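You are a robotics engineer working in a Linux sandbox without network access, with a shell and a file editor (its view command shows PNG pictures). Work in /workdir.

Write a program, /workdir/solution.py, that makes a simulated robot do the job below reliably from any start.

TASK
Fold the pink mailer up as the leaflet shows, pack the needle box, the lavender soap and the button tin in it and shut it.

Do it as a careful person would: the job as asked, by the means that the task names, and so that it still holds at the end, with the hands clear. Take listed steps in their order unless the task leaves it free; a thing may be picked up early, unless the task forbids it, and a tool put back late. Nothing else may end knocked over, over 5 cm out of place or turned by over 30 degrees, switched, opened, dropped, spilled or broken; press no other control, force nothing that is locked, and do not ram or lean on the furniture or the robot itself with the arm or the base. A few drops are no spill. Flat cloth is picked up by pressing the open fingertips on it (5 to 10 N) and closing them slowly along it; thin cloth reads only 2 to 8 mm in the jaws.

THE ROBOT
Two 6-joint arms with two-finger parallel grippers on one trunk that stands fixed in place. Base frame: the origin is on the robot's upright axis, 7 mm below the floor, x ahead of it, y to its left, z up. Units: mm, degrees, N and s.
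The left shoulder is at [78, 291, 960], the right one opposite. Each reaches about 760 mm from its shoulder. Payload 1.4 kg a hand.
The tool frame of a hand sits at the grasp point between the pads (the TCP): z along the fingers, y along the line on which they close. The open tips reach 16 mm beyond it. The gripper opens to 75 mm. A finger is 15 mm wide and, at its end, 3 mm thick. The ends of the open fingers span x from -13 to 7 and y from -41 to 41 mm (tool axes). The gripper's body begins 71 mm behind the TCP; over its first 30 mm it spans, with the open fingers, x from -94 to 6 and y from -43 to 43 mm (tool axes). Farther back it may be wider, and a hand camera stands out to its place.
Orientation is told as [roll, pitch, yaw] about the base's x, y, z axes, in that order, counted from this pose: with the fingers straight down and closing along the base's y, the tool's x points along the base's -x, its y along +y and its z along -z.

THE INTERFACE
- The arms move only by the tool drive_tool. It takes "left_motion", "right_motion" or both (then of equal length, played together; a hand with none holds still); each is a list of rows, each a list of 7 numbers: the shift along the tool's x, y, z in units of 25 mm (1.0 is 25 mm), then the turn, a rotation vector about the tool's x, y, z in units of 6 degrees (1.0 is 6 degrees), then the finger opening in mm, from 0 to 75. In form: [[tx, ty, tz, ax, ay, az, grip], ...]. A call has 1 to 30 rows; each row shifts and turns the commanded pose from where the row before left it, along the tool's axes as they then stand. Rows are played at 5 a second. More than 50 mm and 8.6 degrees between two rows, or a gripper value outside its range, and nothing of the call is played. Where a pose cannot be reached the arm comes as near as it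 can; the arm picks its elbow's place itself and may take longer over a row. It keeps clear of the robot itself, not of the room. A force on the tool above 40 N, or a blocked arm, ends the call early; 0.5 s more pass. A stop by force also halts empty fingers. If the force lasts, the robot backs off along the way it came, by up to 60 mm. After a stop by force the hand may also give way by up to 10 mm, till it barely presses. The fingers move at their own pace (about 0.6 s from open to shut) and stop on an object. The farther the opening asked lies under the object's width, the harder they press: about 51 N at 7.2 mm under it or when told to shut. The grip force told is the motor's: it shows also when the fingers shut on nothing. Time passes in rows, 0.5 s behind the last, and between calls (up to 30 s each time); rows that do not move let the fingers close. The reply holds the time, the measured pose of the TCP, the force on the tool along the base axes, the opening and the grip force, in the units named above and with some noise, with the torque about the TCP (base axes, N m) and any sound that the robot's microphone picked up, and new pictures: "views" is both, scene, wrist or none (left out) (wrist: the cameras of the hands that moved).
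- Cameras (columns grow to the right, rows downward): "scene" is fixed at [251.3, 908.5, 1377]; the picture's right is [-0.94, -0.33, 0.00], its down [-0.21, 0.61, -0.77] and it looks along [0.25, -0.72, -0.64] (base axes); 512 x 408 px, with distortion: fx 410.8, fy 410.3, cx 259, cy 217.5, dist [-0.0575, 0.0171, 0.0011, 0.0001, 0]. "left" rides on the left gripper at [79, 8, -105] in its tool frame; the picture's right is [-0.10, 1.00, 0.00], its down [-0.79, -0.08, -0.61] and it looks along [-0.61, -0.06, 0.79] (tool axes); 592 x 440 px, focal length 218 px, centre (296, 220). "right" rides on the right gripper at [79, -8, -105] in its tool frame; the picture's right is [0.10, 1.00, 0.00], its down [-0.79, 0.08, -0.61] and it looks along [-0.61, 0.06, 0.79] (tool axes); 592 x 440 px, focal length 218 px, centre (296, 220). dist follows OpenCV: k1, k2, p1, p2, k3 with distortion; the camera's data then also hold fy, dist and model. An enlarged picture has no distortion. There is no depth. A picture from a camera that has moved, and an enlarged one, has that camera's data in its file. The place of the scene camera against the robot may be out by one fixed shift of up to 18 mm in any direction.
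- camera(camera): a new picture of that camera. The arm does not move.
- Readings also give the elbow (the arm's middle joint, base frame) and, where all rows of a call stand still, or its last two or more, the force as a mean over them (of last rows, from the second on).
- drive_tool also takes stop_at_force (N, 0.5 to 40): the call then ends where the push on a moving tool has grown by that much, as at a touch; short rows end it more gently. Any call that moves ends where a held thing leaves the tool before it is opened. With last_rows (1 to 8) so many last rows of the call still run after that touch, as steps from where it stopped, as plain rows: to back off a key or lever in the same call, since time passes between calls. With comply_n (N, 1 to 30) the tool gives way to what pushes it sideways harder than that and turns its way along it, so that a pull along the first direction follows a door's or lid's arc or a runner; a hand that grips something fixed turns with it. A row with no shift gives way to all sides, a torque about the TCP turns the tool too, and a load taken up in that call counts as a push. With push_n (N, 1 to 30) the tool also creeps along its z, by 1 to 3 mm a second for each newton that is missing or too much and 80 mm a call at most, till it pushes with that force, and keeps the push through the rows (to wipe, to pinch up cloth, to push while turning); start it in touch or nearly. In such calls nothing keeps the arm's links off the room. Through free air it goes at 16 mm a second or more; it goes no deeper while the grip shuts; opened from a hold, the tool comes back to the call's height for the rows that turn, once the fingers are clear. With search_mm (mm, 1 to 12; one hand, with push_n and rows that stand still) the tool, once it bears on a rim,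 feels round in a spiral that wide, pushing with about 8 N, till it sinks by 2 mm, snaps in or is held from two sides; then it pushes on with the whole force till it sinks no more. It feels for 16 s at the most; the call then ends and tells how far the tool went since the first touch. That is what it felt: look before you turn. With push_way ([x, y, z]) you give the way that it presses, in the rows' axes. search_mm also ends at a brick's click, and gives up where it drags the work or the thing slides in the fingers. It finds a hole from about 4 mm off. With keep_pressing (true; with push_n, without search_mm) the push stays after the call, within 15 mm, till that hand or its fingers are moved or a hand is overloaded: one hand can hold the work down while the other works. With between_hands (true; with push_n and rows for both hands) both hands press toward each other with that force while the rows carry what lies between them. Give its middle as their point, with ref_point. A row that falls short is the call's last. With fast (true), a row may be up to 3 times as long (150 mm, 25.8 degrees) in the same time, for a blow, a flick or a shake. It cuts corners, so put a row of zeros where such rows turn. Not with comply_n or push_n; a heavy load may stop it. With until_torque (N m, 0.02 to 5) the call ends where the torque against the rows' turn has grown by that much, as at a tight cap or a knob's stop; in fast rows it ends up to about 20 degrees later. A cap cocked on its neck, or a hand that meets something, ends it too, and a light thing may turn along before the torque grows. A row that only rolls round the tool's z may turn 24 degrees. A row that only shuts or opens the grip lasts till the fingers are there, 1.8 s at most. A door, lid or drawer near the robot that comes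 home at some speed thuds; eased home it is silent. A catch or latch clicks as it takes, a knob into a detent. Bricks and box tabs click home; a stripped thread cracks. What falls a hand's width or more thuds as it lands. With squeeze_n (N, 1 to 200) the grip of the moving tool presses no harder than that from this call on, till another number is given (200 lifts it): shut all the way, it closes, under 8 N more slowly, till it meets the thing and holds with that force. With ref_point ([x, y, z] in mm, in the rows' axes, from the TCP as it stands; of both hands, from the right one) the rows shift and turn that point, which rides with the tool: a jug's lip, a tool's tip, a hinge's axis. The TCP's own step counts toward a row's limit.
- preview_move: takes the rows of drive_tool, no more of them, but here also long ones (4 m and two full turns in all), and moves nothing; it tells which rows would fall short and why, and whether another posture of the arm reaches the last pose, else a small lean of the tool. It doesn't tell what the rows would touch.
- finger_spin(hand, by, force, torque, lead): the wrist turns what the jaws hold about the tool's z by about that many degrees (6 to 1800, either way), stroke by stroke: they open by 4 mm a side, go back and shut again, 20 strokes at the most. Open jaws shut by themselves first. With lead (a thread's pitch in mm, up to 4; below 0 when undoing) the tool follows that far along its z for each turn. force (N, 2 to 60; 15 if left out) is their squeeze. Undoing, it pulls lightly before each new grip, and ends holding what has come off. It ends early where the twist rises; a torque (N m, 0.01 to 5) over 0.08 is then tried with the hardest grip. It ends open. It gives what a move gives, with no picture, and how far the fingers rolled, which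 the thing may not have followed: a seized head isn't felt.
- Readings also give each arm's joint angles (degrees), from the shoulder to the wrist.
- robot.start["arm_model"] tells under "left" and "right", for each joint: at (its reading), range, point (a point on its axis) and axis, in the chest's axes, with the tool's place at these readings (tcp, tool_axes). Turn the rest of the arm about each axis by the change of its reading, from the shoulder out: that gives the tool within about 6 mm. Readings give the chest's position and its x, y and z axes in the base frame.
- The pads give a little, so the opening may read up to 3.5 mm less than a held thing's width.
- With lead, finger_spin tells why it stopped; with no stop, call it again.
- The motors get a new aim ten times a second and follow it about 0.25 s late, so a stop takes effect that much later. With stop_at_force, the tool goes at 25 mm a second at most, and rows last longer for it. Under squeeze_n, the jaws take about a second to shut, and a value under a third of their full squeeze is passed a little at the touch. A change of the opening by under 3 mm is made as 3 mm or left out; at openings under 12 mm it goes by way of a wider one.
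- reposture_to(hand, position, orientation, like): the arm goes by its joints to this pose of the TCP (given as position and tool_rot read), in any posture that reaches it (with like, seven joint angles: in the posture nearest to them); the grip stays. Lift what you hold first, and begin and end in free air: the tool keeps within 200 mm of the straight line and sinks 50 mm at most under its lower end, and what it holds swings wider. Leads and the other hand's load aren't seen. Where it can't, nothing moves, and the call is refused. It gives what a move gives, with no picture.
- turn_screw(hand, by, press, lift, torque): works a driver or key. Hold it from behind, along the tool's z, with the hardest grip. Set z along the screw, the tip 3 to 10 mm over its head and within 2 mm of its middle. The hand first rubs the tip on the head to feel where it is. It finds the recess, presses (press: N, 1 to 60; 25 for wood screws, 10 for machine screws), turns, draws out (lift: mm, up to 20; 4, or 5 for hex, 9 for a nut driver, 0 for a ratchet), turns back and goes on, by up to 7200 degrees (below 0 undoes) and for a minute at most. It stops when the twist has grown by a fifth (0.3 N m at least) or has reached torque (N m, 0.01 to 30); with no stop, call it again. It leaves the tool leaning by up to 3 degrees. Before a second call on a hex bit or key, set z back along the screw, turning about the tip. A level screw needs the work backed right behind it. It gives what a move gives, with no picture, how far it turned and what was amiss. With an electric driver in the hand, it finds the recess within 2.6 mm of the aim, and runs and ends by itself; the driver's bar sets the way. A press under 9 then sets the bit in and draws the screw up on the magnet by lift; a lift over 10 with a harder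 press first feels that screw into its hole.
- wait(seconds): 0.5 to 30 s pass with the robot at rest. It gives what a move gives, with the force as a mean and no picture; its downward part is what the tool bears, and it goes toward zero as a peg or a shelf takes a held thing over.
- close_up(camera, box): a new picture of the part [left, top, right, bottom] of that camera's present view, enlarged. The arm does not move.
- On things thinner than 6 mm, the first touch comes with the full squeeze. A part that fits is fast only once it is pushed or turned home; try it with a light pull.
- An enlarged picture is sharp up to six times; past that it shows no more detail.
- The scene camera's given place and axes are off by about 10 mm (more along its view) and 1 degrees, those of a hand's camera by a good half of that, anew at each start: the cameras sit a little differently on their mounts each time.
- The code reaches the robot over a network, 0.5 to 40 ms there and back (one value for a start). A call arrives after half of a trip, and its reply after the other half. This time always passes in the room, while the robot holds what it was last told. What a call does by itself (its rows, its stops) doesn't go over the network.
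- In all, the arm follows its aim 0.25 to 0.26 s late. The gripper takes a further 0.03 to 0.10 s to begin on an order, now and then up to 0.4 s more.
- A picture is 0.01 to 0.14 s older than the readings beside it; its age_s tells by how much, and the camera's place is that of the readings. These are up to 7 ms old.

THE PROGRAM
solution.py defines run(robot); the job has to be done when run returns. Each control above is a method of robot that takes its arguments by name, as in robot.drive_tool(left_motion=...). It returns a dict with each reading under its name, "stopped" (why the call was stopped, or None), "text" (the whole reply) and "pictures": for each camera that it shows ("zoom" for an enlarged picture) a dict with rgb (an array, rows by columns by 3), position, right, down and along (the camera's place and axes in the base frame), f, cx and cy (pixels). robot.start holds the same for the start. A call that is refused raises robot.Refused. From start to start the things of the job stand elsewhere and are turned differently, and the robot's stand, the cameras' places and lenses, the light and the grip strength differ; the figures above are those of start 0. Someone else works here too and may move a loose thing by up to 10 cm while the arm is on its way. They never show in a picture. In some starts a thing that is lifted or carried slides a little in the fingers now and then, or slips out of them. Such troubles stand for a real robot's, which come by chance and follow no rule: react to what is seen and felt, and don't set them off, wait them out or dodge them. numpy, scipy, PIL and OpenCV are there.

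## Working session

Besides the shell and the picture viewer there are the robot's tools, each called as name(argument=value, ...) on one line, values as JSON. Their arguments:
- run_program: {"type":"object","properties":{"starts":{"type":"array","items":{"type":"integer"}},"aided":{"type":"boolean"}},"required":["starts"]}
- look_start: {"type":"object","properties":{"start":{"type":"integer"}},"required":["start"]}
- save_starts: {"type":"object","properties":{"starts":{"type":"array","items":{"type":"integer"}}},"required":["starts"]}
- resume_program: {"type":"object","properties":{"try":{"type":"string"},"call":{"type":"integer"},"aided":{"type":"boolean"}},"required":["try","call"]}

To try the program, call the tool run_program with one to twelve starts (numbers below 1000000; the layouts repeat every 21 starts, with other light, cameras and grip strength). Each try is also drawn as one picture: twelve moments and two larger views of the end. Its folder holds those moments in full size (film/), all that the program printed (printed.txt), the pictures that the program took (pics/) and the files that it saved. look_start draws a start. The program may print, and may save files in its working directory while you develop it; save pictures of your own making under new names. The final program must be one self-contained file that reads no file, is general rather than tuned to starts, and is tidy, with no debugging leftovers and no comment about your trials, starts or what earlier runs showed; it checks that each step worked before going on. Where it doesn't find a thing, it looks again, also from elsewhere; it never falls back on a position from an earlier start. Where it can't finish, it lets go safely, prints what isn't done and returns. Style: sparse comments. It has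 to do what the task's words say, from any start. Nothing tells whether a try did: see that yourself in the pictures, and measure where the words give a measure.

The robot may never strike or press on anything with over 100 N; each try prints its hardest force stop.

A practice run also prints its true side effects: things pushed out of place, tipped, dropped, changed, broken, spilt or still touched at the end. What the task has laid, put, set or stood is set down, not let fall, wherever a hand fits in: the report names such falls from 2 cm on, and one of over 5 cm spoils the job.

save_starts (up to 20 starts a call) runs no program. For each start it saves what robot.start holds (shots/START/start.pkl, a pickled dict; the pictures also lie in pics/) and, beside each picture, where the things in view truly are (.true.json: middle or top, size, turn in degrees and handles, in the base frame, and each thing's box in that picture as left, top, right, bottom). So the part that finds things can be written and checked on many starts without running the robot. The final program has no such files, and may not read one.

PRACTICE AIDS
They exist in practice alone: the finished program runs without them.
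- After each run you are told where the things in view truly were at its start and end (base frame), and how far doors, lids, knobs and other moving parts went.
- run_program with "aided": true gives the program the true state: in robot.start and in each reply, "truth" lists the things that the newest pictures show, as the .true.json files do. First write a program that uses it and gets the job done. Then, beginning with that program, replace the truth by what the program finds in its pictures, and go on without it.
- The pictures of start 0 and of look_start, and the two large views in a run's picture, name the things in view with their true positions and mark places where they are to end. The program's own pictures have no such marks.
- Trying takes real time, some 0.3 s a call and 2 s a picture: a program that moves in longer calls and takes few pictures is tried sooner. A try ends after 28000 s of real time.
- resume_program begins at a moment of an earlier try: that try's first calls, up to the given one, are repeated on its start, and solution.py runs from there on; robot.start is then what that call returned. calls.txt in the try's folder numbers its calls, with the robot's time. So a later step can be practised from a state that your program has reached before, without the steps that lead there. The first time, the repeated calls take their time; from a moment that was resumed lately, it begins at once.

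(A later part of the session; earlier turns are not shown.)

```bash
cd /workdir && (OMP_NUM_THREADS=1 python3 exp/walk.py > /tmp/walk_all.txt 2>&1 &) ; cat src/10_base.py src/20_arm.py
```

```text
"""Fold the pink mailer, pack the three things in it and shut it.

Lengths are in mm, angles in degrees, forces in N. The mailer's own axes are u (along its
length), v (from the front wall to the lid) and w (up), counted from the middle of its floor.
"""
import collections
import contextlib
import functools
import itertools
import re

import cv2
import numpy as np
from scipy import ndimage
from scipy.spatial import distance
from scipy.spatial.transform import Rotation


class Trouble(Exception):
    """A step did not work."""


def vec(*values):
    return np.array(values, float)


X, Y, Z = np.eye(3)
DOWN = np.diag([-1.0, 1.0, -1.0])


def cos(angle):
    return np.cos(np.radians(angle))


def sin(angle):
    return np.sin(np.radians(angle))


def unit(v):
    return v / max(np.linalg.norm(v), 1e-9)


def heading(angle):
    return vec(cos(angle), sin(angle), 0)


def bearing(v):
    return np.degrees(np.arctan2(v[1], v[0]))


def wrap(angle):
    return (angle + 180) % 360 - 180


def turn(vector):
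    """The matrix of a rotation vector."""
    return cv2.Rodrigues(np.radians(np.asarray(vector, float)))[0]


def turn_of(matrix):
    return Rotation.from_matrix(matrix).as_rotvec(degrees=True)


def spin(axis, angles):
    """The matrices of turns about one axis."""
    x, y, z = axis
    twist, angles = np.array([[0, -z, y], [z, 0, -x], [-y, x, 0]]), np.radians(angles)[..., None, None]
    return np.eye(3) + np.sin(angles) * twist + (1 - np.cos(angles)) * (twist @ twist)


def angle_to(ways, way):
    return np.degrees(np.arccos(np.clip(ways @ unit(way), -1, 1)))


def box_distance(points, middle, half):
    return np.linalg.norm(np.maximum(abs(points - middle) - half, 0), axis=-1)


def attitude(fingers, camera_side):
    """Tool axes with the fingers along one way and the camera toward another."""
    z = unit(fingers)
    x = unit(camera_side - z * (camera_side @ z))
    return np.stack([x, np.cross(z, x), z], 1)


# ---------------------------------------------------------------- kinematics

SHOULDER = {'left': vec(60, 300, 960), 'right': vec(60, -300, 960)}
UPPER_ARM, FOREARM, WRIST = 264.0, np.hypot(60, 245), 74.0
TIP = vec(-2, 0, 16)
WRIST_TO_TIP = vec(44, 0, 166.5) + TIP
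JOINT_LOW = vec(-148, -88, 2, -88, -88, -118)
JOINT_HIGH = vec(148, 118, 175, 88, 88, 118)
LINK_WEIGHTS = vec(0, 31, 9, 4, 4.1, 0)


def chain(side, q):
    """The fingertips' place, the tool's axes and each joint's (point, axis), for one posture or many."""
    q = np.moveaxis(q, -1, 0)
    axes = spin(Z, q[0])
    point = SHOULDER[side] + 20 * axes[..., 0]
    joints = [(SHOULDER[side], Z)]
    for angle, link in zip(q[1:4], (UPPER_ARM * Z, vec(-60, 0, 245), WRIST * Z)):
        joints.append((point, axes[..., 1]))
        axes = axes @ spin(Y, angle)
        point = point + axes @ link
    joints.append((point, -axes[..., 0]))
    axes = axes @ spin(-X, q[4]) @ spin(Z, q[5])
    joints.append((point, axes[..., 2]))
    return point + axes @ WRIST_TO_TIP, axes, joints


def solve(side, tip, axes):
    """Joint angles for one pose or many, and the degrees left to the nearest limit (below 0: out of reach)."""
    x, y, z = np.moveaxis(tip - axes @ WRIST_TO_TIP - SHOULDER[side], -1, 0)
    swing = np.arctan2(y, x)
    axes = spin(-Z, np.degrees(swing)) @ axes
    pitch = np.arctan2(axes[..., 0, 2], axes[..., 2, 2]) % (2 * np.pi)
    r, h = np.hypot(x, y) - 20 - WRIST * np.sin(pitch), z - WRIST * np.cos(pitch)
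    stretch = (r * r + h * h - UPPER_ARM ** 2 - FOREARM ** 2) / (2 * UPPER_ARM * FOREARM)
    bend = np.arccos(np.clip(stretch, -1, 1))
    lift = np.arctan2(r, h) - np.arctan2(FOREARM * np.sin(bend), UPPER_ARM + FOREARM * np.cos(bend))
    elbow = bend + np.arctan2(60, 245)
    axes = spin(-Y, np.degrees(pitch)) @ axes
    sway, roll = np.arctan2(axes[..., 1, 2], axes[..., 2, 2]), np.arctan2(-axes[..., 0, 1], axes[..., 0, 0])
    q = np.degrees(np.stack([swing, lift, elbow, pitch - lift - elbow, sway, roll], -1))
    slack = np.degrees(bend) - 12 - 100 * np.maximum(stretch - 1, 0)
    return q, np.minimum(np.minimum(q - JOINT_LOW, JOINT_HIGH - q).min(-1), slack)


def torques(side, q, push, spot=0 * Z):
    """The joints' torques (N m) that press with the fingertips, or with a spot that lies some way from them."""
    tip, axes, joints = chain(side, q)
    tip = tip + axes @ spot
    return np.stack([(np.cross(tip - point, push) * axis).sum(-1) for point, axis in joints], -1) / 1000


def own_weight(side, q):
    """The joints' torques (N m) that bear the arm."""
    _, axes, joints = chain(side, q)
    points, ways = np.array(joints).transpose(1, 0, 2)
    links = np.array([0 * Z, *np.diff(points[1:5], axis=0), 100 * axes[:, 2], 0 * Z]) * LINK_WEIGHTS[:, None]
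    return (np.cross(np.cumsum(links[::-1], 0)[::-1], Z) * ways).sum(1) / 1000


# ---------------------------------------------------------------- arms

STIFFNESS = vec(80, 80, 80, 10, 10, 10)
TYPICAL_LAG, GEAR_LOSS = vec(0.37, 0.65, 0.6, 0.52, 0.7, 0.6), 0.16
TIP_MARKS = np.array([[3.0, -38.7, 14.5], [3.0, 38.7, 14.5]])


class Arm:
    """One arm. Its poses are true poses of the fingertips: joint offsets and friction are made up for."""

    def __init__(self, side, reply):
        self.side = side
        self.offsets = np.zeros(6)
        self.mount = np.zeros(6)
        self.lag, self.sag = TYPICAL_LAG.copy(), np.zeros(6)
        self.read(reply)
        self.grip, self.spot, self.load, self.unsure = 75, 0 * Z, 0, False
        self.restart()

    def read(self, reply):
        axes = Rotation.from_euler('xyz', reply[self.side + '_tool_rot'], degrees=True).as_matrix() @ DOWN
        self.reading = np.array(reply[self.side + '_position'], float) + axes @ TIP, axes
        self.q = solve(self.side, *self.reading)[0]
        self.felt = np.array(reply[self.side + '_contact_force'], float)
        self.width = float(reply[self.side + '_width'])

    def restart(self):
        self.command = self.reading
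        self.aim = self.pose
        self.push, self.way, self.trim = np.zeros(3), np.zeros(6), np.zeros(6)

    @property
    def pose(self):
        return chain(self.side, self.q + self.offsets)[:2]

    @property
    def tip(self):
        return self.pose[0]

    def pressing(self, way):
        """How hard the fingertips press one way, from how far they stand off their aim."""
        levers = torques(self.side, self.q, way)
        return self.push @ way + (self.aim[0] - self.tip) @ way / max(1000 * levers @ (levers / STIFFNESS), 4)

    def joints_for(self, tip, axes):
        q, slack = solve(self.side, tip, axes)
        q = q - self.offsets
        return q, np.minimum(slack + 2, np.minimum(q - JOINT_LOW, JOINT_HIGH - q).min(-1))

    def slack(self, tip, axes):
        return self.joints_for(tip, axes)[1]

    def plan(self, path):
        """One state for each row along waypoints that may name at, axes, push, spot, grip, evenly, step and rows."""
        (tip, axes), push, grip, way, trim = self.aim, self.push, self.grip, self.way, self.trim
        last, spot, states = self.joints_for(tip, axes)[0], self.spot, []
        for point in path:
            shift, swing = point.get('at', tip) - tip, turn_of(axes.T @ point.get('axes', axes))
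            more, opening, spot = point.get('push', push) - push, point.get('grip', grip), point.get('spot', spot)
            count = int(np.ceil(max(point.get('rows', 1), np.linalg.norm(shift) / point.get('step', 25),
                                    np.linalg.norm(swing) / 7.5)))
            for grip in np.linspace(grip if 'evenly' in point else opening, opening, count + 1)[1:]:
                tip, axes, push = tip + shift / count, axes @ turn(swing / count), push + more / count
                q, slack = self.joints_for(tip, axes)
                way = np.clip(way + (q - last) / 0.12, -1, 1)
                trim, last = trim * np.exp(-abs(q - last) / 2), q
                loads = torques(self.side, q, push, spot), own_weight(self.side, q)
                press, weight = np.degrees(loads / STIFFNESS)
                target = q + (self.lag + GEAR_LOSS * abs(press + weight)) * way + self.sag + trim + press
                if slack < 0:
                    raise Trouble(f'the {self.side} hand does not reach {tip.round()}')
                target = np.clip(target, np.maximum(JOINT_LOW + 0.7, [-180, -180, 20, -180, -180, -180]),
                                 JOINT_HIGH - 0.7)
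                states.append(dict(command=chain(self.side, target)[:2], aim=(tip, axes),
                                   push=push, grip=grip, spot=spot, way=way, trim=trim))
        return states

    def nudge(self):
        """Lean on the joints that stuck short of the aim."""
        error = self.joints_for(*self.aim)[0] - self.q
        off = abs(error) > vec(0.08, 0.08, 0.1, 0.15, 0.2, 0.5)
        leaning = np.sign(error) * self.way > 0.9
        self.trim = np.where(off, np.where(leaning, np.clip(self.trim + 0.7 * error, -1, 1), 0), self.trim)
        self.way = np.where(off, np.sign(error), self.way)


def row_toward(start, end):
    """The longest allowed row from one commanded pose toward another, and the pose that it ends in."""
    tcp, axes = start[0] - start[1] @ TIP, start[1]
    shift, swing = end[0] - end[1] @ TIP - tcp, turn_of(axes.T @ end[1])
    count = int(max(np.linalg.norm(shift) / 49, np.linalg.norm(swing) / 8.4)) + 1
    row = [*(axes.T @ shift / count / 25).tolist(), *(swing / count / 6).tolist()]
    axes = axes @ turn(swing / count)
    return row, end if count == 1 else (tcp + shift / count + axes @ TIP, axes)


class Rig:
    """The robot: both arms and the cameras."""

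    def __init__(self, robot):
        self.robot = robot
        self.robot = robot if isinstance(robot, Spy) else Spy(robot)  # DEBUG
        self.left, self.right = self.arms = Arm('left', robot.start), Arm('right', robot.start)
        self.scene_mount = np.zeros(6)
        self.reply, self.clicks = robot.start, 0

    def other(self, arm):
        return self.right if arm is self.left else self.left

    def take(self, reply):
        self.reply = reply
        self.clicks += str(reply.get('heard')).count('click')
        for arm in self.arms:
            arm.read(reply)

    def move(self, arm, *path, **options):
        self.move_together({arm: path}, **options)

    def move_together(self, paths, **options):
        plans = {arm: arm.plan(path) for arm, path in paths.items()}
        due, length = 0, max(len(plan) for plan in plans.values())
        while due < length:
            motion, numbers = {arm.side + '_motion': [] for arm in plans}, []
            while due < length and len(numbers) < 30:
                states = [plan[min(due, len(plan) - 1)] for plan in plans.values()]
                for arm, state in zip(plans, states):
                    row, command = row_toward(arm.command, state['command'])
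                    motion[arm.side + '_motion'].append(row + [float(state['grip'])])
                    vars(arm).update(state, command=command)
                numbers.append(due)
                due += all(arm.command is state['command'] for arm, state in zip(plans, states))
            self.take(self.robot.drive_tool(**motion, **options))
            stop = self.reply['stopped']
            hitch = stop or ''.join(self.reply[key] for key in self.reply if 'out of reach' in key)
            card_slid = 'left the tool' in hitch and not any(arm.load for arm in plans)
            for arm in (self.arms if stop else plans if hitch else ()):
                arm.command, arm.unsure = arm.reading, True
                if not card_slid:
                    arm.restart()
            if card_slid:
                due = numbers[min(int(re.search(r'row (\d+)|$', hitch)[1] or 30), len(numbers)) - 1]
                plans = {arm: plans.get(arm) or arm.plan([{}]) for arm in self.arms}
            elif hitch:
                raise Trouble(hitch)

    def confirm(self, arm):
        """A stop changes the robot's commanded pose: set it to a known one again."""
        if arm.unsure:
            tip, axes = arm.command
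            angles = Rotation.from_matrix(axes @ DOWN).as_euler('xyz', degrees=True)
            with contextlib.suppress(self.robot.Refused):
                self.take(self.robot.reposture_to(hand=arm.side, position=(tip - axes @ TIP).tolist(),
                                                  orientation=angles.tolist()))
                arm.unsure = False

    def settle(self, arm, within=1.2, tries=3):
        for _ in range(tries):
            if np.linalg.norm(arm.tip - arm.aim[0]) < within:
                return
            arm.nudge()
            self.move(arm, {})

    def view(self, arm=None, box=None):
        """A new picture from a hand's camera, or else from the scene camera."""
        name = arm.side if arm else 'scene'
        if box is None:
            picture = self.robot.camera(camera=name)['pictures'][name]
        else:
            picture = self.robot.close_up(camera=name, box=[int(edge) for edge in box])['pictures']['zoom']
        return View(picture, self, arm)
```

```bash
cd /workdir && cat src/60_work.py
```

```text
# ---------------------------------------------------------------- working with both hands

Plan = collections.namedtuple('Plan', 'cost arm path hold', defaults=[None] * 3)
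EASY, HARD = 28, 60  # costs of plans
POSES = np.stack(np.meshgrid(range(320, 501, 15), range(-160, 381, 15), range(-220, 31, 5), indexing='ij'), -1)


def apart(poses, others):
    """About how many mm the mailer's rim moves between poses."""
    return np.linalg.norm((poses - others) * [1, 1, 3], axis=-1)


def slides(blank):
    """Edges by which the flat blank can be pushed, each with the poses that it then goes through."""
    middle, gyration, step = vec(0, 61, 0), 147, 12
    for panel, point, outward in zip(EDGE_PANEL[::2], EDGE_POINT[::2], EDGE_OUTWARD[::2]):
        along = 17 * np.cross(Z, outward)
        free, *flanks = blank.distance(blank.at(*point) + [16 * outward, along - 3 * outward, -along - 3 * outward] @ blank.axes.T)
        for way in spin(Z, vec(-18, 0, 18)) @ -outward if free > 13 and max(flanks) < 0 else ():
            rate = np.degrees(np.cross(point - middle, way)[2] * step / gyration ** 2)
            yaws = blank.yaw + rate * np.arange(1, 17)
            places = blank.at(*middle) + np.cumsum(spin(Z, yaws - rate / 2) @ way * step, 0) - spin(Z, yaws) @ middle
            yield (NAMES[panel], point[:2], outward[:2]), np.vstack([blank.pose, np.c_[places[:, :2], yaws]])


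class Hands:
    """Strokes by one hand while the other holds the mailer down."""

    def __init__(self, rig, mailer, table):
        self.rig, self.mailer, self.table = rig, mailer, table
        self.planner = Planner(rig, table)
        self.holder, self.opening, self.failures = None, 0, 0

    def travel(self, arm, q, grip=None):
        """Waypoints to a posture; the other hand steps aside if need be."""
        self.rig.confirm(arm)
        with contextlib.suppress(Trouble):
            return self.planner.route(arm, q, self.mailer, grip)
        other = self.rig.other(arm)
        if other is not self.holder:
            self.rig.confirm(other)
            self.rig.move(other, *self.planner.route(other, PARKED[other.side], self.mailer))
        return self.planner.route(arm, q, self.mailer, grip)

    def park(self, arm):
        if span(solve(arm.side, *arm.aim)[0], PARKED[arm.side]) > 8:
            self.rig.move(arm, *self.travel(arm, PARKED[arm.side]))

    def make_way(self, arm, path):
        other = self.rig.other(arm)
        if jostling(np.array(sweep(arm, path)), self.planner.body(other)).max() > -10:
            self.park(other)

    def take_hold(self, arm, point):
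        self.opening, above = point.get('grip', 0), solve(arm.side, *entry(point, point['axes']))[0]
        pinch = [dict(at=point['first'], step=12), dict(grip=0, rows=7), dict(push=point['push'] / 2)] if self.opening else []
        self.rig.move(arm, *self.travel(arm, above, self.opening), *pinch, dict(at=point['at'], axes=point['axes'], step=5),
                      dict(push=point['push'], rows=3), squeeze_n=22)
        self.holder = arm

    def let_go(self):
        if self.holder:
            arm, self.holder = self.holder, None
            tip, axes = arm.aim
            self.rig.move(arm, dict(push=0 * Z, rows=2), dict(grip=self.opening, rows=1 + self.opening // 10),
                          dict(at=tip + 10 * Z), dict(at=tip + 10 * Z - (12 + 1.5 * self.opening) * axes[:, 2]))

    def best_hold(self, arm, holds, shapes, others, limit):
        best = np.inf, None
        for rank, hold in enumerate(holds):
            points = [{'later': shapes, 'first': each['at'] + 18 * Z, **each} for each in (hold, hold.get('then')) if each]
            cost, path = self.planner.stroke(arm, points, others, min(limit, best[0]) - rank)
            if path:
                best = cost + rank, path
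        return best

    def change_hold(self, hold):
        arm = self.holder
        path = self.best_hold(arm, [hold], (), self.planner.body(self.rig.other(arm)), 90)[1]
        if not path:
            raise Trouble('the hands do not reach')
        self.let_go()
        self.take_hold(arm, path[0])

    def plan(self, strokes, holds=(), limit=HARD):
        """Choose one of some strokes, the hand for it and one of some holds for the other hand."""
        stroke, best = self.planner.stroke, Plan(limit)
        alone = [(*stroke(arm, points, (), limit), points, arm) for points in strokes for arm in self.rig.arms]
        for least, path, points, arm in sorted(alone, key=lambda plan: plan[0]):
            if path and not holds:
                return Plan(least, arm, path)
            other, shapes = self.rig.other(arm), [point['shape'] for point in points if 'alone' not in point][::-2]
            if least + 3 < best.cost:
                more, hold = self.best_hold(other, holds, shapes, sweep(arm, path), best.cost - least)
                best = Plan(least + more, arm, path, hold) if hold else best
            if least + 15 < best.cost:
                tips = [np.tile(point['at'], (len(BALL_RADIUS), 1)) for point in path[::-2] if 'alone' not in point]
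                more, hold = self.best_hold(other, holds, shapes, tips, best.cost - least)
                if hold:
                    cost, beside = stroke(arm, points, sweep(other, hold), best.cost - more)
                    best = Plan(cost + more, arm, beside, hold) if beside else best
        return best

    def best_pose(self, recipe, usual, limit):
        """Search the free poses round some usual ones for that in which a step is easiest."""
        odds = np.min([np.linalg.norm((POSES - pose) / [35, 90, 14], axis=-1) + rank
                       for rank, pose in enumerate(np.atleast_2d(usual))], 0)
        poses, odds = POSES[odds < 4.5], odds[odds < 4.5]
        odds[self.table.lack(self.mailer, poses) > 0] = np.inf
        best = None
        for tried in range(30):
            pose = poses[odds.argmin()]
            if odds.min() == np.inf or best is not None and limit < 20 + tried:
                break
            strokes, holds = recipe(self.mailer.moved(*pose))
            plan = self.plan([[dict(point, wary=True) for point in points] for points in strokes], holds, limit)
            best, limit = (pose, plan.cost) if plan.path else (best, limit)
            odds += 1.5 * np.exp(-(((poses - pose) / [25, 50, 10]) ** 2).sum(1))
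        print('   best pose', best, round(limit), tried)  # DEBUG
        return best

    def arrange(self, recipe, usual, easy=EASY):
        """Bring the mailer into a pose that suits a step; returns the plan for it.

        The recipe gives the strokes and holds that would do for the mailer in a given pose.
        """
        goal = None
        for attempt in range(9):
            plan = self.plan(*recipe(self.mailer))
            if plan.cost < easy + 2 * attempt - 10 * self.failures:
                break
            if goal is None or apart(self.mailer.pose, goal) < 15:
                goal = self.best_pose(recipe, usual, plan.cost - 6)
            if goal is None or attempt == 8:
                break
            self.shift(goal)
        print('plan', round(plan.cost), plan.arm and plan.arm.side, end=' ')  # DEBUG
        return plan

    def prepare(self, recipe, usual, easy=EASY):
        """Bring mailer and hands to the beginning of a step; returns the free hand and its path."""
        return self.begin(self.arrange(recipe, usual, easy))

    def begin(self, plan):
        _, arm, path, hold = plan
        if not path:
            raise Trouble('the hands do not reach')
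        if hold:
            self.make_way(self.rig.other(arm), hold)
            self.take_hold(self.rig.other(arm), hold[0])
        else:
            self.make_way(arm, path)
        self.approach(arm, path[0])
        return arm, path

    def approach(self, arm, point):
        self.rig.move(arm, *self.travel(arm, point['q'], point.get('grip', 0)), point, squeeze_n=20)
        self.rig.settle(arm, 2.5, 2)

    def guide(self, arm, path, **options):
        """Go along a path point by point, with as much of each push as the card turns out to take."""
        share = 1
        for point in path:
            push = point.get('push', 0 * Z)
            self.rig.move(arm, dict(point, push=share * push), **options)
            if push.any():
                share = np.clip(0.4 * share + 0.6 * arm.pressing(unit(push)) / np.linalg.norm(push), 0.3, 2)
            self.note(arm, f'g{share:.2f}')  # DEBUG

    def stopover(self, goal):
        """The pose to make for next on a free way to another."""
        start, steps = self.mailer.pose, apart(POSES[:3, :3, :3], POSES[1, 1, 1])
        tight = np.maximum(self.table.lack(self.mailer, np.array([start, goal])), 3).max()
        if self.table.lack(self.mailer, np.linspace(start, goal, 30)).max() <= tight:
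            return goal
        toll = 10 * np.maximum(self.table.lack(self.mailer, POSES), 0)
        rest = apart(POSES, goal) ** 2 / 10
        for _ in range(90):
            rest = np.minimum(rest, ndimage.grey_erosion(rest, structure=-steps, mode='nearest') + toll)
        lengths = (apart(POSES, start) + rest + beyond(-POSES[..., 0], -min(goal[0], 375), 5)).ravel()
        likely = np.argsort(lengths)[:800]
        stops = POSES.reshape(-1, 3)[likely]
        lack = np.maximum(self.table.lack(self.mailer, np.linspace(start, stops, 16)).max(0) - tight, 0)
        return stops[np.argmin(40 * lack + lengths[likely] + 0.5 * rest.ravel()[likely])]

    def nudge(self, goal):
        """The plan for the push that takes the flat blank nearest to a pose."""
        edges, poses = zip(*slides(self.mailer))
        lack = np.maximum(self.table.lack(self.mailer, np.array(poses)), 0)
        left = apart(np.array(poses), goal) + 5 * (np.maximum.accumulate(lack, 1) - lack[:, :1] + lack)
        for _ in range(150):
            which, length = np.unravel_index(left[:, 1:].argmin(), left[:, 1:].shape)
            shapes = [self.mailer.moved(*poses[which][round(i)]) for i in np.linspace(0, length + 1, length // 4 + 2)]
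            plan = self.plan([nudging(shapes, edges[which])], limit=EASY)
            if plan.path:
                break
            left[which, max(length - 1, 0):] = np.inf
        return plan

    def tow(self, goal):
        """The plan that leads the mailer toward a pose by its front wall."""
        start, flat = self.mailer.pose, [('front ear', s) for s in (-1, 1) if self.mailer['front ear', s] < 20]
        for share in (1, 0.6, 0.3):
            shapes = [self.mailer.moved(*pose) for pose in np.linspace(start, start + share * (goal - start), 6)]
            plan = self.plan([leading(shapes, ('front', (u, -103), (0, -1)), 30, touch=flat) for u in (0, -40, 40)])
            if plan.cost < 45:
                break
        return plan

    def shift(self, goal):
        """Slide the mailer toward another pose."""
        plan = (self.tow if self.mailer['front'] > 55 else self.nudge)(self.stopover(goal))
        print('   shift', plan.path and plan.path[-1]['shape'].pose.round(), round(plan.cost), plan.arm and plan.arm.side)  # DEBUG
        arm, path = self.begin(plan)
        self.rig.move(arm, *path[1:-2], dict(rows=2), squeeze_n=30)
        self.note(arm, 'slid')  # DEBUG
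        self.rig.move(arm, dict(at=arm.aim[0] + np.clip(arm.aim[0] - arm.tip, -12, 12) * [1, 1, 0], rows=3))
        self.rig.move(arm, *path[-2:])
        self.mailer = path[-1]['shape']
        self.look()

    def watch(self, target, slant=0.9):
        """Let go, and take pictures of a place with all cameras."""
        self.let_go()
        for arm in sorted(self.rig.arms, key=lambda each: -each.tip[2]):
            others = self.planner.body(self.rig.other(arm))
            path = self.planner.stroke(arm, [watching(self.mailer, arm, target, slant)], others)[1]
            self.rig.move(arm, *self.travel(arm, path[0]['q'] if path else PARKED[arm.side]), dict(grip=75, rows=3))
        scene = View(self.rig.robot.start['pictures']['scene'], self.rig)
        corners = scene.project(target + 230 * np.vstack([np.eye(3), -np.eye(3)]))
        box = np.clip([corners.min(0), corners.max(0)], 0, scene.size).ravel()
        return [*map(self.rig.view, self.rig.arms), self.rig.view(box=box)]

    def look(self, expected=()):
        """See where the mailer is and how its creases stand, some of which should have taken new angles."""
        shapes = [self.mailer.folded(expected), self.mailer] if expected else [self.mailer]
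        self.mailer = shapes[0]
        for slant, turns in (0.9, [0]), (0.5, [0, -35, 35]), (0.7, range(-150, 181, 30)):
            spots = [self.mailer.on(name, *PANELS[name][3].mean(0))[0] for name in ('floor', 'floor', 'lid', *expected)]
            views = self.watch(np.mean(spots[:4], 0), slant)
            guesses = [shape.moved(*self.mailer.pose + yaw * Z) for yaw in turns for shape in shapes]
            self.mailer, seen = follow(views, guesses, list(expected))
            seen = self.see(views, shapes, expected, seen)  # DEBUG
            if seen > 0.33:
                return
        raise Trouble('the mailer is not to be seen')

    def recover(self):
        """Ease both hands off whatever they touch, the holding one last."""
        holder, self.holder = self.holder, None
        for arm in sorted(self.rig.arms, key=lambda each: each is holder):
            with contextlib.suppress(Trouble):
                tip, axes = arm.pose
                self.rig.move(arm, dict(at=tip, push=0 * Z, spot=0 * Z, grip=min(arm.width + 14, 75), rows=4),
                              dict(at=tip + 10 * Z - 45 * axes[:, 2], step=10))

    def attempt(self, step, *arguments):
        """Do a step; after trouble, free the hands and see how things stand."""
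        for _ in range(3):
            try:
                return step(*arguments)
            except Trouble as trouble:
                print('TROUBLE', trouble)  # DEBUG
                self.recover()
                step, arguments, last = self.look, (), trouble
        raise last

    def finish(self):
        for arm in self.rig.arms:
            with contextlib.suppress(Trouble):
                self.let_go()
                self.park(arm)
```

```bash
cd /workdir && cat src/70_job.py
```

```text
# ---------------------------------------------------------------- the job

FLOOR_SPOTS = [(0, 0), (45, 0), (-45, 0), (0, -35), (70, -35), (-70, -35)]
SQUARE = vec(400, 20, -85)  # a pose in which most steps are in easy reach


def crosswise(mailer):
    """A pose in which the lid is in easy reach, too."""
    return vec(390, 80, -30) if cos(mailer.yaw) > -0.2 else vec(390, 80, -150)


def angles(start, end, step=18):
    return np.linspace(start, end, int(abs(end - start) / step) + 2)


def lid_edges():
    return [(('wing', s), (s * 100, 229.4), (s * 0.34, 0.94)) for s in (-1, 1)]


def far_pins(mailer, side):
    return pins(mailer, [(-side * u, -5) for u in (50, 65, 25)], 18)


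def side_folds(side, values):
    return dict(zip(side_panels(side), values))


class Job(Hands):
    def pry(self, arm, path):
        self.rig.move(arm, path[1], dict(push=-3 * Z, rows=2))
        inward = unit(path[2]['push'] * [1, 1, 0])
        touching = vec(*(path[1]['at'] + 8 * inward)[:2], arm.tip[2])
        self.rig.move(arm, dict(at=touching, step=3), dict(push=path[2]['push'] + inward - 3 * Z, rows=3))
        self.rig.move(arm, *path[2:-1], dict(rows=5))
        self.note(arm, '.top')  # DEBUG
        self.rig.move(arm, path[-1])

    def shove(self, arm, path, release):
        """Fold a crease as far as a stroke goes, dwell there and ease back by some of its points."""
        self.guide(arm, path[1:] + [dict(path[-1], rows=14)])
        self.rig.move(arm, *[dict(point, push=0 * Z, step=20) for point in path[::-1][:release + 1]])

    def bring_near(self):
        """Push the flat blank to where both hands reach it."""
        self.attempt(self.arrange, lid_prying, crosswise(self.mailer), EASY - 6)
        for arm in self.rig.arms:
            self.park(arm)

    def start_lid(self):
        self.pry(*self.prepare(lid_prying, crosswise(self.mailer)))
        self.look({'lid': 16})

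    def start_front(self):
        def recipe(mailer):
            shapes = [mailer] + [mailer.tipped(angle).folded({'back': 8}) for angle in angles(0, 55)]
            return ([shoving(shapes, edge, 1, step=20, reach=34) for edge in lid_edges()],
                    pins(mailer, [(u, -108) for u in (30, -30, 70, -70)]))

        self.shove(*self.prepare(recipe, crosswise(self.mailer), 16), 9)
        self.look({'front': 18})

    def fold_front(self):
        def recipe(mailer):
            shapes = [mailer.folded({'front': angle}) for angle in angles(mailer['front'], 161)]
            return ([shoving(shapes[:-3], ('front', (u, -129.3), (0, -1)), 4) + poking(shapes[-4:], 'front', (u, -114), 4)[2:]
                     for u in (-28, 28)], pins(mailer, [(u, 26) for u in (0, 30, -30)], 27))

        self.shove(*self.prepare(recipe, crosswise(self.mailer), 24), 4)
        self.look({'front': 84})

    def raise_back(self):
        def recipe(mailer):
            shapes = [mailer.folded({'back': angle, 'front': 70}) for angle in angles(mailer['back'], 84)]
            return ([shoving(shapes, edge, 1.6, step=20, reach=34) for edge in lid_edges()],
                    pins(shapes[-2], [(u, -18) for u in (0, 50, -50)], 18, later=()))

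        self.shove(*self.prepare(recipe, crosswise(self.mailer), 12), 4)
        self.look({'back': 39, 'lid': 21, 'front': 76})

    def fold_back(self):
        """Take the lid by a wing and press the back wall right down with it, which also bends the lid aside."""
        def recipe(mailer):
            backs = [*np.linspace(mailer['back'], 151, 7), 151, 125, 95]
            slants = np.interp(range(10), [0, 1, 6], [mailer['back'] + mailer['lid'], 76, 68])
            shapes = [mailer.folded(dict(back=back, lid=slant - back, front=62)) for back, slant in zip(backs, slants)]
            strokes = [leading(shapes, (('wing', s), (s * 108, 203), (s * 0.6, 0.8))) for s in (-1, 1)]
            for points in strokes:
                for point, shape, force in zip(points[2:], shapes, (0, 3, 4, 5, 6, 7, 8, 8, 0, 0)):
                    point['push'] = force * shape.on('back', 0, 0)[1][:, 2]
                points[9]['rows'] = 14
            return strokes, pins(shapes[0], [(u, -28) for u in (0, 45, -45)], 27)

        arm, path = self.prepare(recipe, vec(400, 60, -112))
        self.guide(arm, path[1:10], squeeze_n=40)
        self.rig.move(arm, *path[10:])
        self.look({'back': 72, 'lid': -35})

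    def fold_ear(self, wall, side):
        """Fold an ear in, or half of the way where one hand does not reach all of it."""
        def stroke(mailer, end, toll):
            folds = [(angle, 86) for angle in angles(max(mailer[ear] + 15, 26), end, 25)]
            shapes = [mailer.folded(dict(zip((ear, wall), fold))) for fold in folds + [(end, 86), (0.82 * end, 88), (0.63 * end, 93)]]
            points = leading(shapes, (ear, (side * 133, v * 102), (side * 0.6, v)), 32, 36, steady=6, ease=50, first=mailer)
            points[-5].update(rows=12, toll=toll)
            return points

        def recipe(mailer):
            spots = [(-side * u, w) for u, w in ((40, 0), (65, 0), (15, 0), (70, 30), (70, -30), (130, 0), (-150, 0))]
            return [stroke(mailer, 146, 0), stroke(mailer, 98, 14)][:1 + (mailer[ear] < 25)], pins(mailer, spots, 20)

        ear, v = (wall + ' ear', side), 1 if wall == 'back' else -1
        arm, path = self.prepare(recipe, SQUARE, 30)
        self.guide(arm, path[1:], squeeze_n=8)
        self.look({ear: 0.86 * path[-1]['shape'][ear], wall: 79 - 5 * v})

    def start_side(self, side):
        def recipe(mailer):
            shapes = [mailer.folded({('top', side): angle}) for angle in (0, 2, 18, 36, 54, 72)]
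            return ([prying(shapes, (('inner', side), (side * 251, 0), (side, 0)), 9)],
                    pins(mailer, [(side * u, -15) for u in (0, 50, -50)], 26))

        self.pry(*self.prepare(recipe, SQUARE, 22))
        self.look({('inner', side): 27})

    def raise_side(self, side):
        def recipe(mailer):
            now = vec(*[mailer[crease] for crease in side_panels(side)[:3]])
            folds = [*np.linspace(now, np.maximum(now, (72, 8, 58)), 5), (77, 10, 76), (78, 10, 92)]
            shapes, inner = [mailer.folded(side_folds(side, values)) for values in folds], ('inner', side)
            return ([shoving(shapes[:4], (inner, (side * 251, -8), (side, 0)), 1.2, reach=34)
                     + poking(shapes[3:], inner, (side * 230, -8), 2)[2:]], far_pins(mailer, side))

        self.shove(*self.prepare(recipe, SQUARE, 14), 4)
        self.look(side_folds(side, (46, 4, 50)))

    def open_side(self, side):
        """Unroll a side that has not caught, so that it clears the ears again."""
        arm, path = self.prepare(lambda mailer: ([unrolling(mailer, side)], far_pins(mailer, side)), SQUARE)
        self.guide(arm, path[1:])
        self.look(side_folds(side, (34, 22, 50)))

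    def roll_side(self, side):
        def recipe(mailer):
            points = [straddling(mailer.folded(side_folds(side, values)), side, *more) for values, *more in (
                ((62, 10, 66), 18, 12, 43, 28, 1), ((76, 10, 72), 21, 2, 44, 32, 2), ((88, 10, 80), 21, 0, 45, 36, 3),
                ((89, 12, 96), 21, 0, 45, 38, 1), ((90, 12, 116), 24, 0, 46, 38, 4), ((90, 14, 130), 36, 0, 50, 38, 4),
                ((90, 20, 130), 50, 0, 56, 38, 3))]
            first = dict(points[0], at=points[0]['at'] + mailer.way(75 * side, 0, -8), shape=mailer, push=0 * Z, touch=[])
            holds = far_pins(mailer, side) if second else [dict(clasp(mailer, 'front', -side), then=clasp(mailer, 'back', -side))]
            return [[first, *points, palming(mailer.folded(side_folds(side, (90, 60, 120))), side, 26)]], holds

        second = self.mailer.rolled(-side)
        arm, path = self.prepare(recipe, vec(410, 40, -88), 26)
        sprung, self.mailer = self.mailer.folded(side_folds(side, (52, 36, 74))), path[4]['shape']
        try:
            self.go_down(arm, *path[1:5])
            self.press_home(arm, path[5:], None if second else -side)
        finally:
            self.mailer = sprung
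            self.rig.move(arm, dict(grip=min(arm.width + 10, 75), rows=5), dict(push=0 * Z, rows=3),
                          dict(at=vec(*arm.aim[0][:2], self.table.height + 100), spot=0 * Z, step=15))
        self.look(path[-1]['shape'].latched())

    def go_down(self, arm, *path, squeeze=7):
        self.rig.move(arm, *path, squeeze_n=squeeze)
        self.note(arm, '.down')  # DEBUG
        if arm.tip[2] > arm.aim[0][2] + 16:
            raise Trouble('an inner wall does not go down')

    def ease(self, wall):
        """Turn the clasped wall back from its stop: there it would stand under the side's top."""
        v, (tip, _), (_, axes) = 1 if wall == 'back' else -1, self.holder.aim, self.holder.pose
        crease, back = self.mailer.at(0, v * HALF_DEPTH, 0), turn(self.mailer.way(-v * 5, 0))
        self.rig.move(self.holder, dict(push=-4 * Z, rows=2), dict(at=crease + back @ (tip - crease), axes=back @ axes, rows=3))
        self.note(self.holder, '.ease')  # DEBUG

    def press_home(self, arm, path, open_side):
        """Take a side's inner wall down and press its tabs into their slots; an open side's ears set the walls upright.

        The tabs slide to their slots only with the ridge unloaded, and sink in only while the fingers barely squeeze.
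        """
        clicks, (*descent, palm) = self.rig.clicks, path
        if open_side:
            self.ease('front')
        for wall, squeeze in ('back', 6), ('front', 5), ('back', 9), ('front', 14), ('back', 30):
            if open_side:
                self.mailer = self.mailer.folded({'front': 87, 'back': self.mailer['back'] if descent else 83})
                self.change_hold(clasp(self.mailer, wall, open_side))
                self.note(self.holder, '.' + wall)  # DEBUG
            while descent:
                self.go_down(arm, descent.pop(0))
            self.go_down(arm, dict(palm, push=-11 * Z), squeeze=25)
            self.rig.move(arm, dict(push=-20 * Z, spot=PALM_EDGE, rows=4), dict(grip=17, rows=5))
            if open_side:
                self.ease(wall)
            self.rig.move(arm, dict(at=arm.tip + 7 * Z, push=-2 * Z, rows=4), dict(grip=0, rows=9), squeeze_n=squeeze)
            self.note(arm, '.shut')  # DEBUG
            self.rig.move(arm, palm, dict(rows=4), dict(grip=17, rows=6))
            self.note(arm, '.palm')  # DEBUG
            if self.rig.clicks >= clicks + 2:
                return
            self.rig.move(arm, dict(push=-11 * Z, rows=3))

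    def find(self, thing):
        """Look for a thing where it was last, then in the mailer and farther afield."""
        around = [thing.middle + 140 * heading(angle) for angle in (125, -125, 0)]
        for place, slant in (thing.middle, 0.5), (self.mailer.centre, 0.3), *zip(around, (0.5, 0.9, 0.5)):
            if locate(thing, self.watch(place, slant)[:2], 150 + 1.5 * np.linalg.norm(place - thing.middle)):
                return
        raise Trouble(f'the {thing.name} is not to be seen')

    def pick_up(self, arm, thing, over, grasp):
        place, yaw = thing.middle, thing.yaw
        self.snap(arm, 'over')  # DEBUG
        if not locate(thing, [self.rig.view(arm)], 25) or not thing.round and abs(sin(thing.yaw - yaw)) > 0.15:
            raise Trouble(f'the {thing.name} is not where it was')
        print('  off', thing.middle - place, round(thing.yaw - yaw), end=' ')  # DEBUG
        self.rig.move(arm, dict(grasp, at=grasp['at'] + (thing.middle - place) * [1, 1, 0]))
        self.rig.settle(arm)
        self.rig.move(arm, dict(grip=0, rows=7), dict(over, grip=0), squeeze_n=20)
        self.snap(arm, 'held', thing)  # DEBUG

    def carry(self, arm, thing, point):
        """Take a thing to a point; if there is no way, it is set down where it has got to."""
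        for _ in range(4):
            thing.middle = vec(*arm.tip[:2], self.table.height + 12)
            if abs(arm.width + 1.5 - thing.size[1]) > 5:
                raise Trouble(f'the {thing.name} is not in the fingers')
            if np.linalg.norm(arm.aim[0] - point['at']) < 1:
                return
            arm.load = thing.size[0] / 2 + 8
            with contextlib.suppress(Trouble):
                self.approach(arm, dict(point, grip=0))
            arm.load = 0
        self.rig.move(arm, dict(at=thing.middle - 8 * Z, step=5), stop_at_force=10)
        raise Trouble(f'there is no way for the {thing.name}')

    def pack(self, thing):
        def recipe(mailer):
            foot, tilt = mailer.at(*thing.slot, CARD / 2), mailer.way(0, -thing.slot[0] / 3)
            return [carrying(mailer, thing, yaw, foot, mailer.yaw + flip + 90 * (not thing.round), tilt)
                    for yaw in (range(0, 180, 30) if thing.round else [thing.yaw]) for flip in (0, 180)], ()

        self.find(thing)
        if not self.mailer.contains(thing.middle):
            arm, (over, grasp, above, down) = self.prepare(recipe, vec(400, -20, -90), 17)
            self.pick_up(arm, thing, over, grasp)
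            self.carry(arm, thing, above)
            self.snap(arm, 'above', thing)  # DEBUG
            self.rig.move(arm, dict(down, at=0.75 * down['at'] + 0.25 * above['at'], grip=0))
            self.rig.settle(arm)
            self.rig.move(arm, dict(down, grip=0, step=6), dict(rows=2), dict(down, rows=4))
            self.rig.move(arm, dict(at=above['at'], step=14))
            self.snap(arm, 'after', thing)  # DEBUG
            thing.middle = self.mailer.at(*thing.slot, 10)
            if outline_of(thing, self.rig.view(arm), 30) is None:
                raise Trouble(f'the {thing.name} is not seen in the mailer')
        thing.packed = True
        self.look()

    def fold_tuck(self):
        def recipe(mailer):
            shapes = [mailer.folded({'tuck': angle}) for angle in (*angles(mailer['tuck'], 115, 25), 115, 85)]
            return ([leading(shapes, ('tuck', (s * 64, 286), (s, 0.5)), ease=40) for s in (-1, 1)],
                    ridge_pins(mailer) + wall_grips(mailer, (-1, 1)))

        arm, path = self.prepare(recipe, vec(430, 40, -105))
        self.guide(arm, path[1:], squeeze_n=50)
        self.look({'tuck': 58})

    def start_wing(self, side):
        def recipe(mailer):
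            shapes = [mailer.folded({wing: angle}) for angle in (*angles(mailer[wing], 98, 25), 98, 70)]
            return [leading(shapes, (wing, (side * 134, 197), (side, 0.4)), 36, steady=100, ease=45)], wall_grips(mailer, [-side])

        wing = 'wing', side
        arm, path = self.prepare(recipe, vec(420, 20 + side * 40, -89 - side * 17))
        self.guide(arm, path[1:], squeeze_n=30)
        self.look({wing: 50})

    def fold_wing(self, side):
        arm, path = self.prepare(lambda mailer: ([forking(mailer, side)], wall_grips(mailer, [-side])),
                                 vec(420, 20 + side * 40, -89 - side * 17))
        self.guide(arm, path[1:], squeeze_n=15)
        self.look({('wing', side): 92})

    def raise_lid(self):
        def recipe(mailer):
            shapes = [mailer.folded({'lid': angle}) for angle in angles(mailer['lid'], 22, 14)]
            return [shoving(shapes, ('lid', (s * 87, 222), (s, 0)), 2.5, reach=34) for s in (-1, 1)], ridge_pins(mailer)

        self.arrange(lambda mailer: lid_tucking(mailer.folded({'lid': 6})), SQUARE, 40)
        self.shove(*self.prepare(recipe, SQUARE, 45), 2)
        self.look({'lid': 6})

    def tuck_in(self):
        arm, path = self.prepare(lid_tucking, SQUARE, HARD)
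        self.guide(arm, path[1:-2], squeeze_n=30)
        self.let_go()
        self.guide(arm, path[-2:])
        self.rig.move(arm, dict(push=0 * Z, rows=3), dict(at=arm.aim[0] - 70 * arm.aim[1][:, 2]))
        self.look({'lid': 88, 'tuck': 92})

    def press_lid(self):
        def recipe(mailer):
            shapes = [mailer.folded({'lid': angle, 'tuck': 180 - angle}) for angle in angles(mailer['lid'], 90)]
            return [[dict(point, wish=upright, steady=100) for point in poking(shapes, 'lid', (0, 220), 6)]], ()

        arm, path = self.prepare(recipe, SQUARE)
        self.guide(arm, path[1:] + [dict(push=-10 * Z, rows=8)])
        self.rig.move(arm, dict(push=0 * Z, rows=3), path[0])
        self.look({'lid': 91, 'tuck': 89})

    def to_do(self):
        """The steps that the mailer's present state calls for, the most urgent first."""
        mailer = self.mailer
        if not (mailer.rolled(1) or mailer.rolled(-1)):
            if mailer['back'] < 25 and mailer['back'] + mailer['lid'] < 9:
                yield self.start_lid,
            if mailer['front'] < 11:
                yield self.start_front,
            if mailer['front'] < (74 if mailer['back'] < 25 else 62):
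                yield self.fold_front,
            if mailer['back'] < 54:
                yield self.raise_back if mailer['back'] < 25 else self.fold_back,
        for side, wall in itertools.product((1, -1), ('front', 'back')):
            if mailer[wall + ' ear', side] < 60:
                yield self.fold_ear, wall, side
        for side in 1, -1:
            if sum(mailer[crease] for crease in side_panels(side)[:3]) < 15:
                yield self.start_side, side
            if not mailer.rolled(side):
                if mailer['top', side] + mailer['inner', side] > 95:
                    yield self.open_side, side
                yield self.raise_side if mailer['outer', side] < 28 else self.roll_side, side
        for thing in self.table.things:
            if not thing.packed:
                yield self.pack, thing
        if mailer['tuck'] < 42:
            yield self.fold_tuck,
        for side in 1, -1:
            if mailer['wing', side] < 80:
                yield self.start_wing if mailer['wing', side] < 35 else self.fold_wing, side
        if mailer['lid'] < 89:
            yield self.raise_lid if mailer['lid'] < -8 else self.tuck_in if mailer['lid'] < 72 else self.press_lid,

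    def undone(self):
        return (['folding the mailer up'] * (not (self.mailer.rolled(1) and self.mailer.rolled(-1)))
                + [f'packing the {thing.name}' for thing in self.table.things if not thing.packed] + ['shutting the mailer'])

    def work(self):
        attempts = collections.Counter()
        while task := next(self.to_do(), None):
            self.failures = attempts[task]
            attempts[task] += 1
            if self.failures > 3:
                raise Trouble(f'{task[0].__name__} keeps failing')
            print('>>', task[0].__name__, *[getattr(x, 'name', x) for x in task[1:]], end=' ')  # DEBUG
            self.attempt(*task)


def lid_prying(mailer):
    shapes = [mailer.folded({'lid': angle}) for angle in (0, 1, 16, 32, 48)]
    return [prying(shapes, ('tuck', (u, 307.5), (0, 1)), 8.5) for u in (-40, 40)], pins(mailer, FLOOR_SPOTS, 26)


def lid_tucking(mailer):
    lid, tuck = mailer['lid'], mailer['tuck']
    points = [tucking(mailer, max(lid, least), angle, force=force) for least, angle, force in (
        (11, 76, 2), (14, 92, 3), (18, 108, 3), (24, 120, 3), (36, 123, 3), (46, 125, 3), (55, 125, 3), (63, 122, 3))]
    return [[tucking(mailer, lid, tuck, 22), tucking(mailer, lid, tuck), *points,
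             *[lowering(mailer, *values) for values in ((64, 14, 68), (78, 8, 75), (90, 8, 75))]]], ridge_pins(mailer)


def set_up(rig, count, blank=None):
    """Survey the place round the flat blank with some pictures from each hand; returns the job."""
    for _ in range(3):
        try:
            blank = blank or discover(rig)
            return Job(rig, blank, survey(rig, blank, things_to_pack(), count))
        except Trouble as trouble:
            blank, last = None, trouble
            print('TROUBLE', trouble)  # DEBUG
    raise last


def run(robot):
    rig, job = Rig(robot), None
    try:
        job = set_up(rig, 4)
        job.note_survey()  # DEBUG
        job.bring_near()
        job = set_up(rig, 9, job.mailer)
        job.note_survey()  # DEBUG
        job.work()
        print('The mailer is folded, packed and shut.')
    except (Trouble, robot.Refused) as trouble:
        print(f'Stopped: {trouble}. Not done:', ', '.join(job.undone()) if job else 'the whole job')
    if job:
        job.finish()
```

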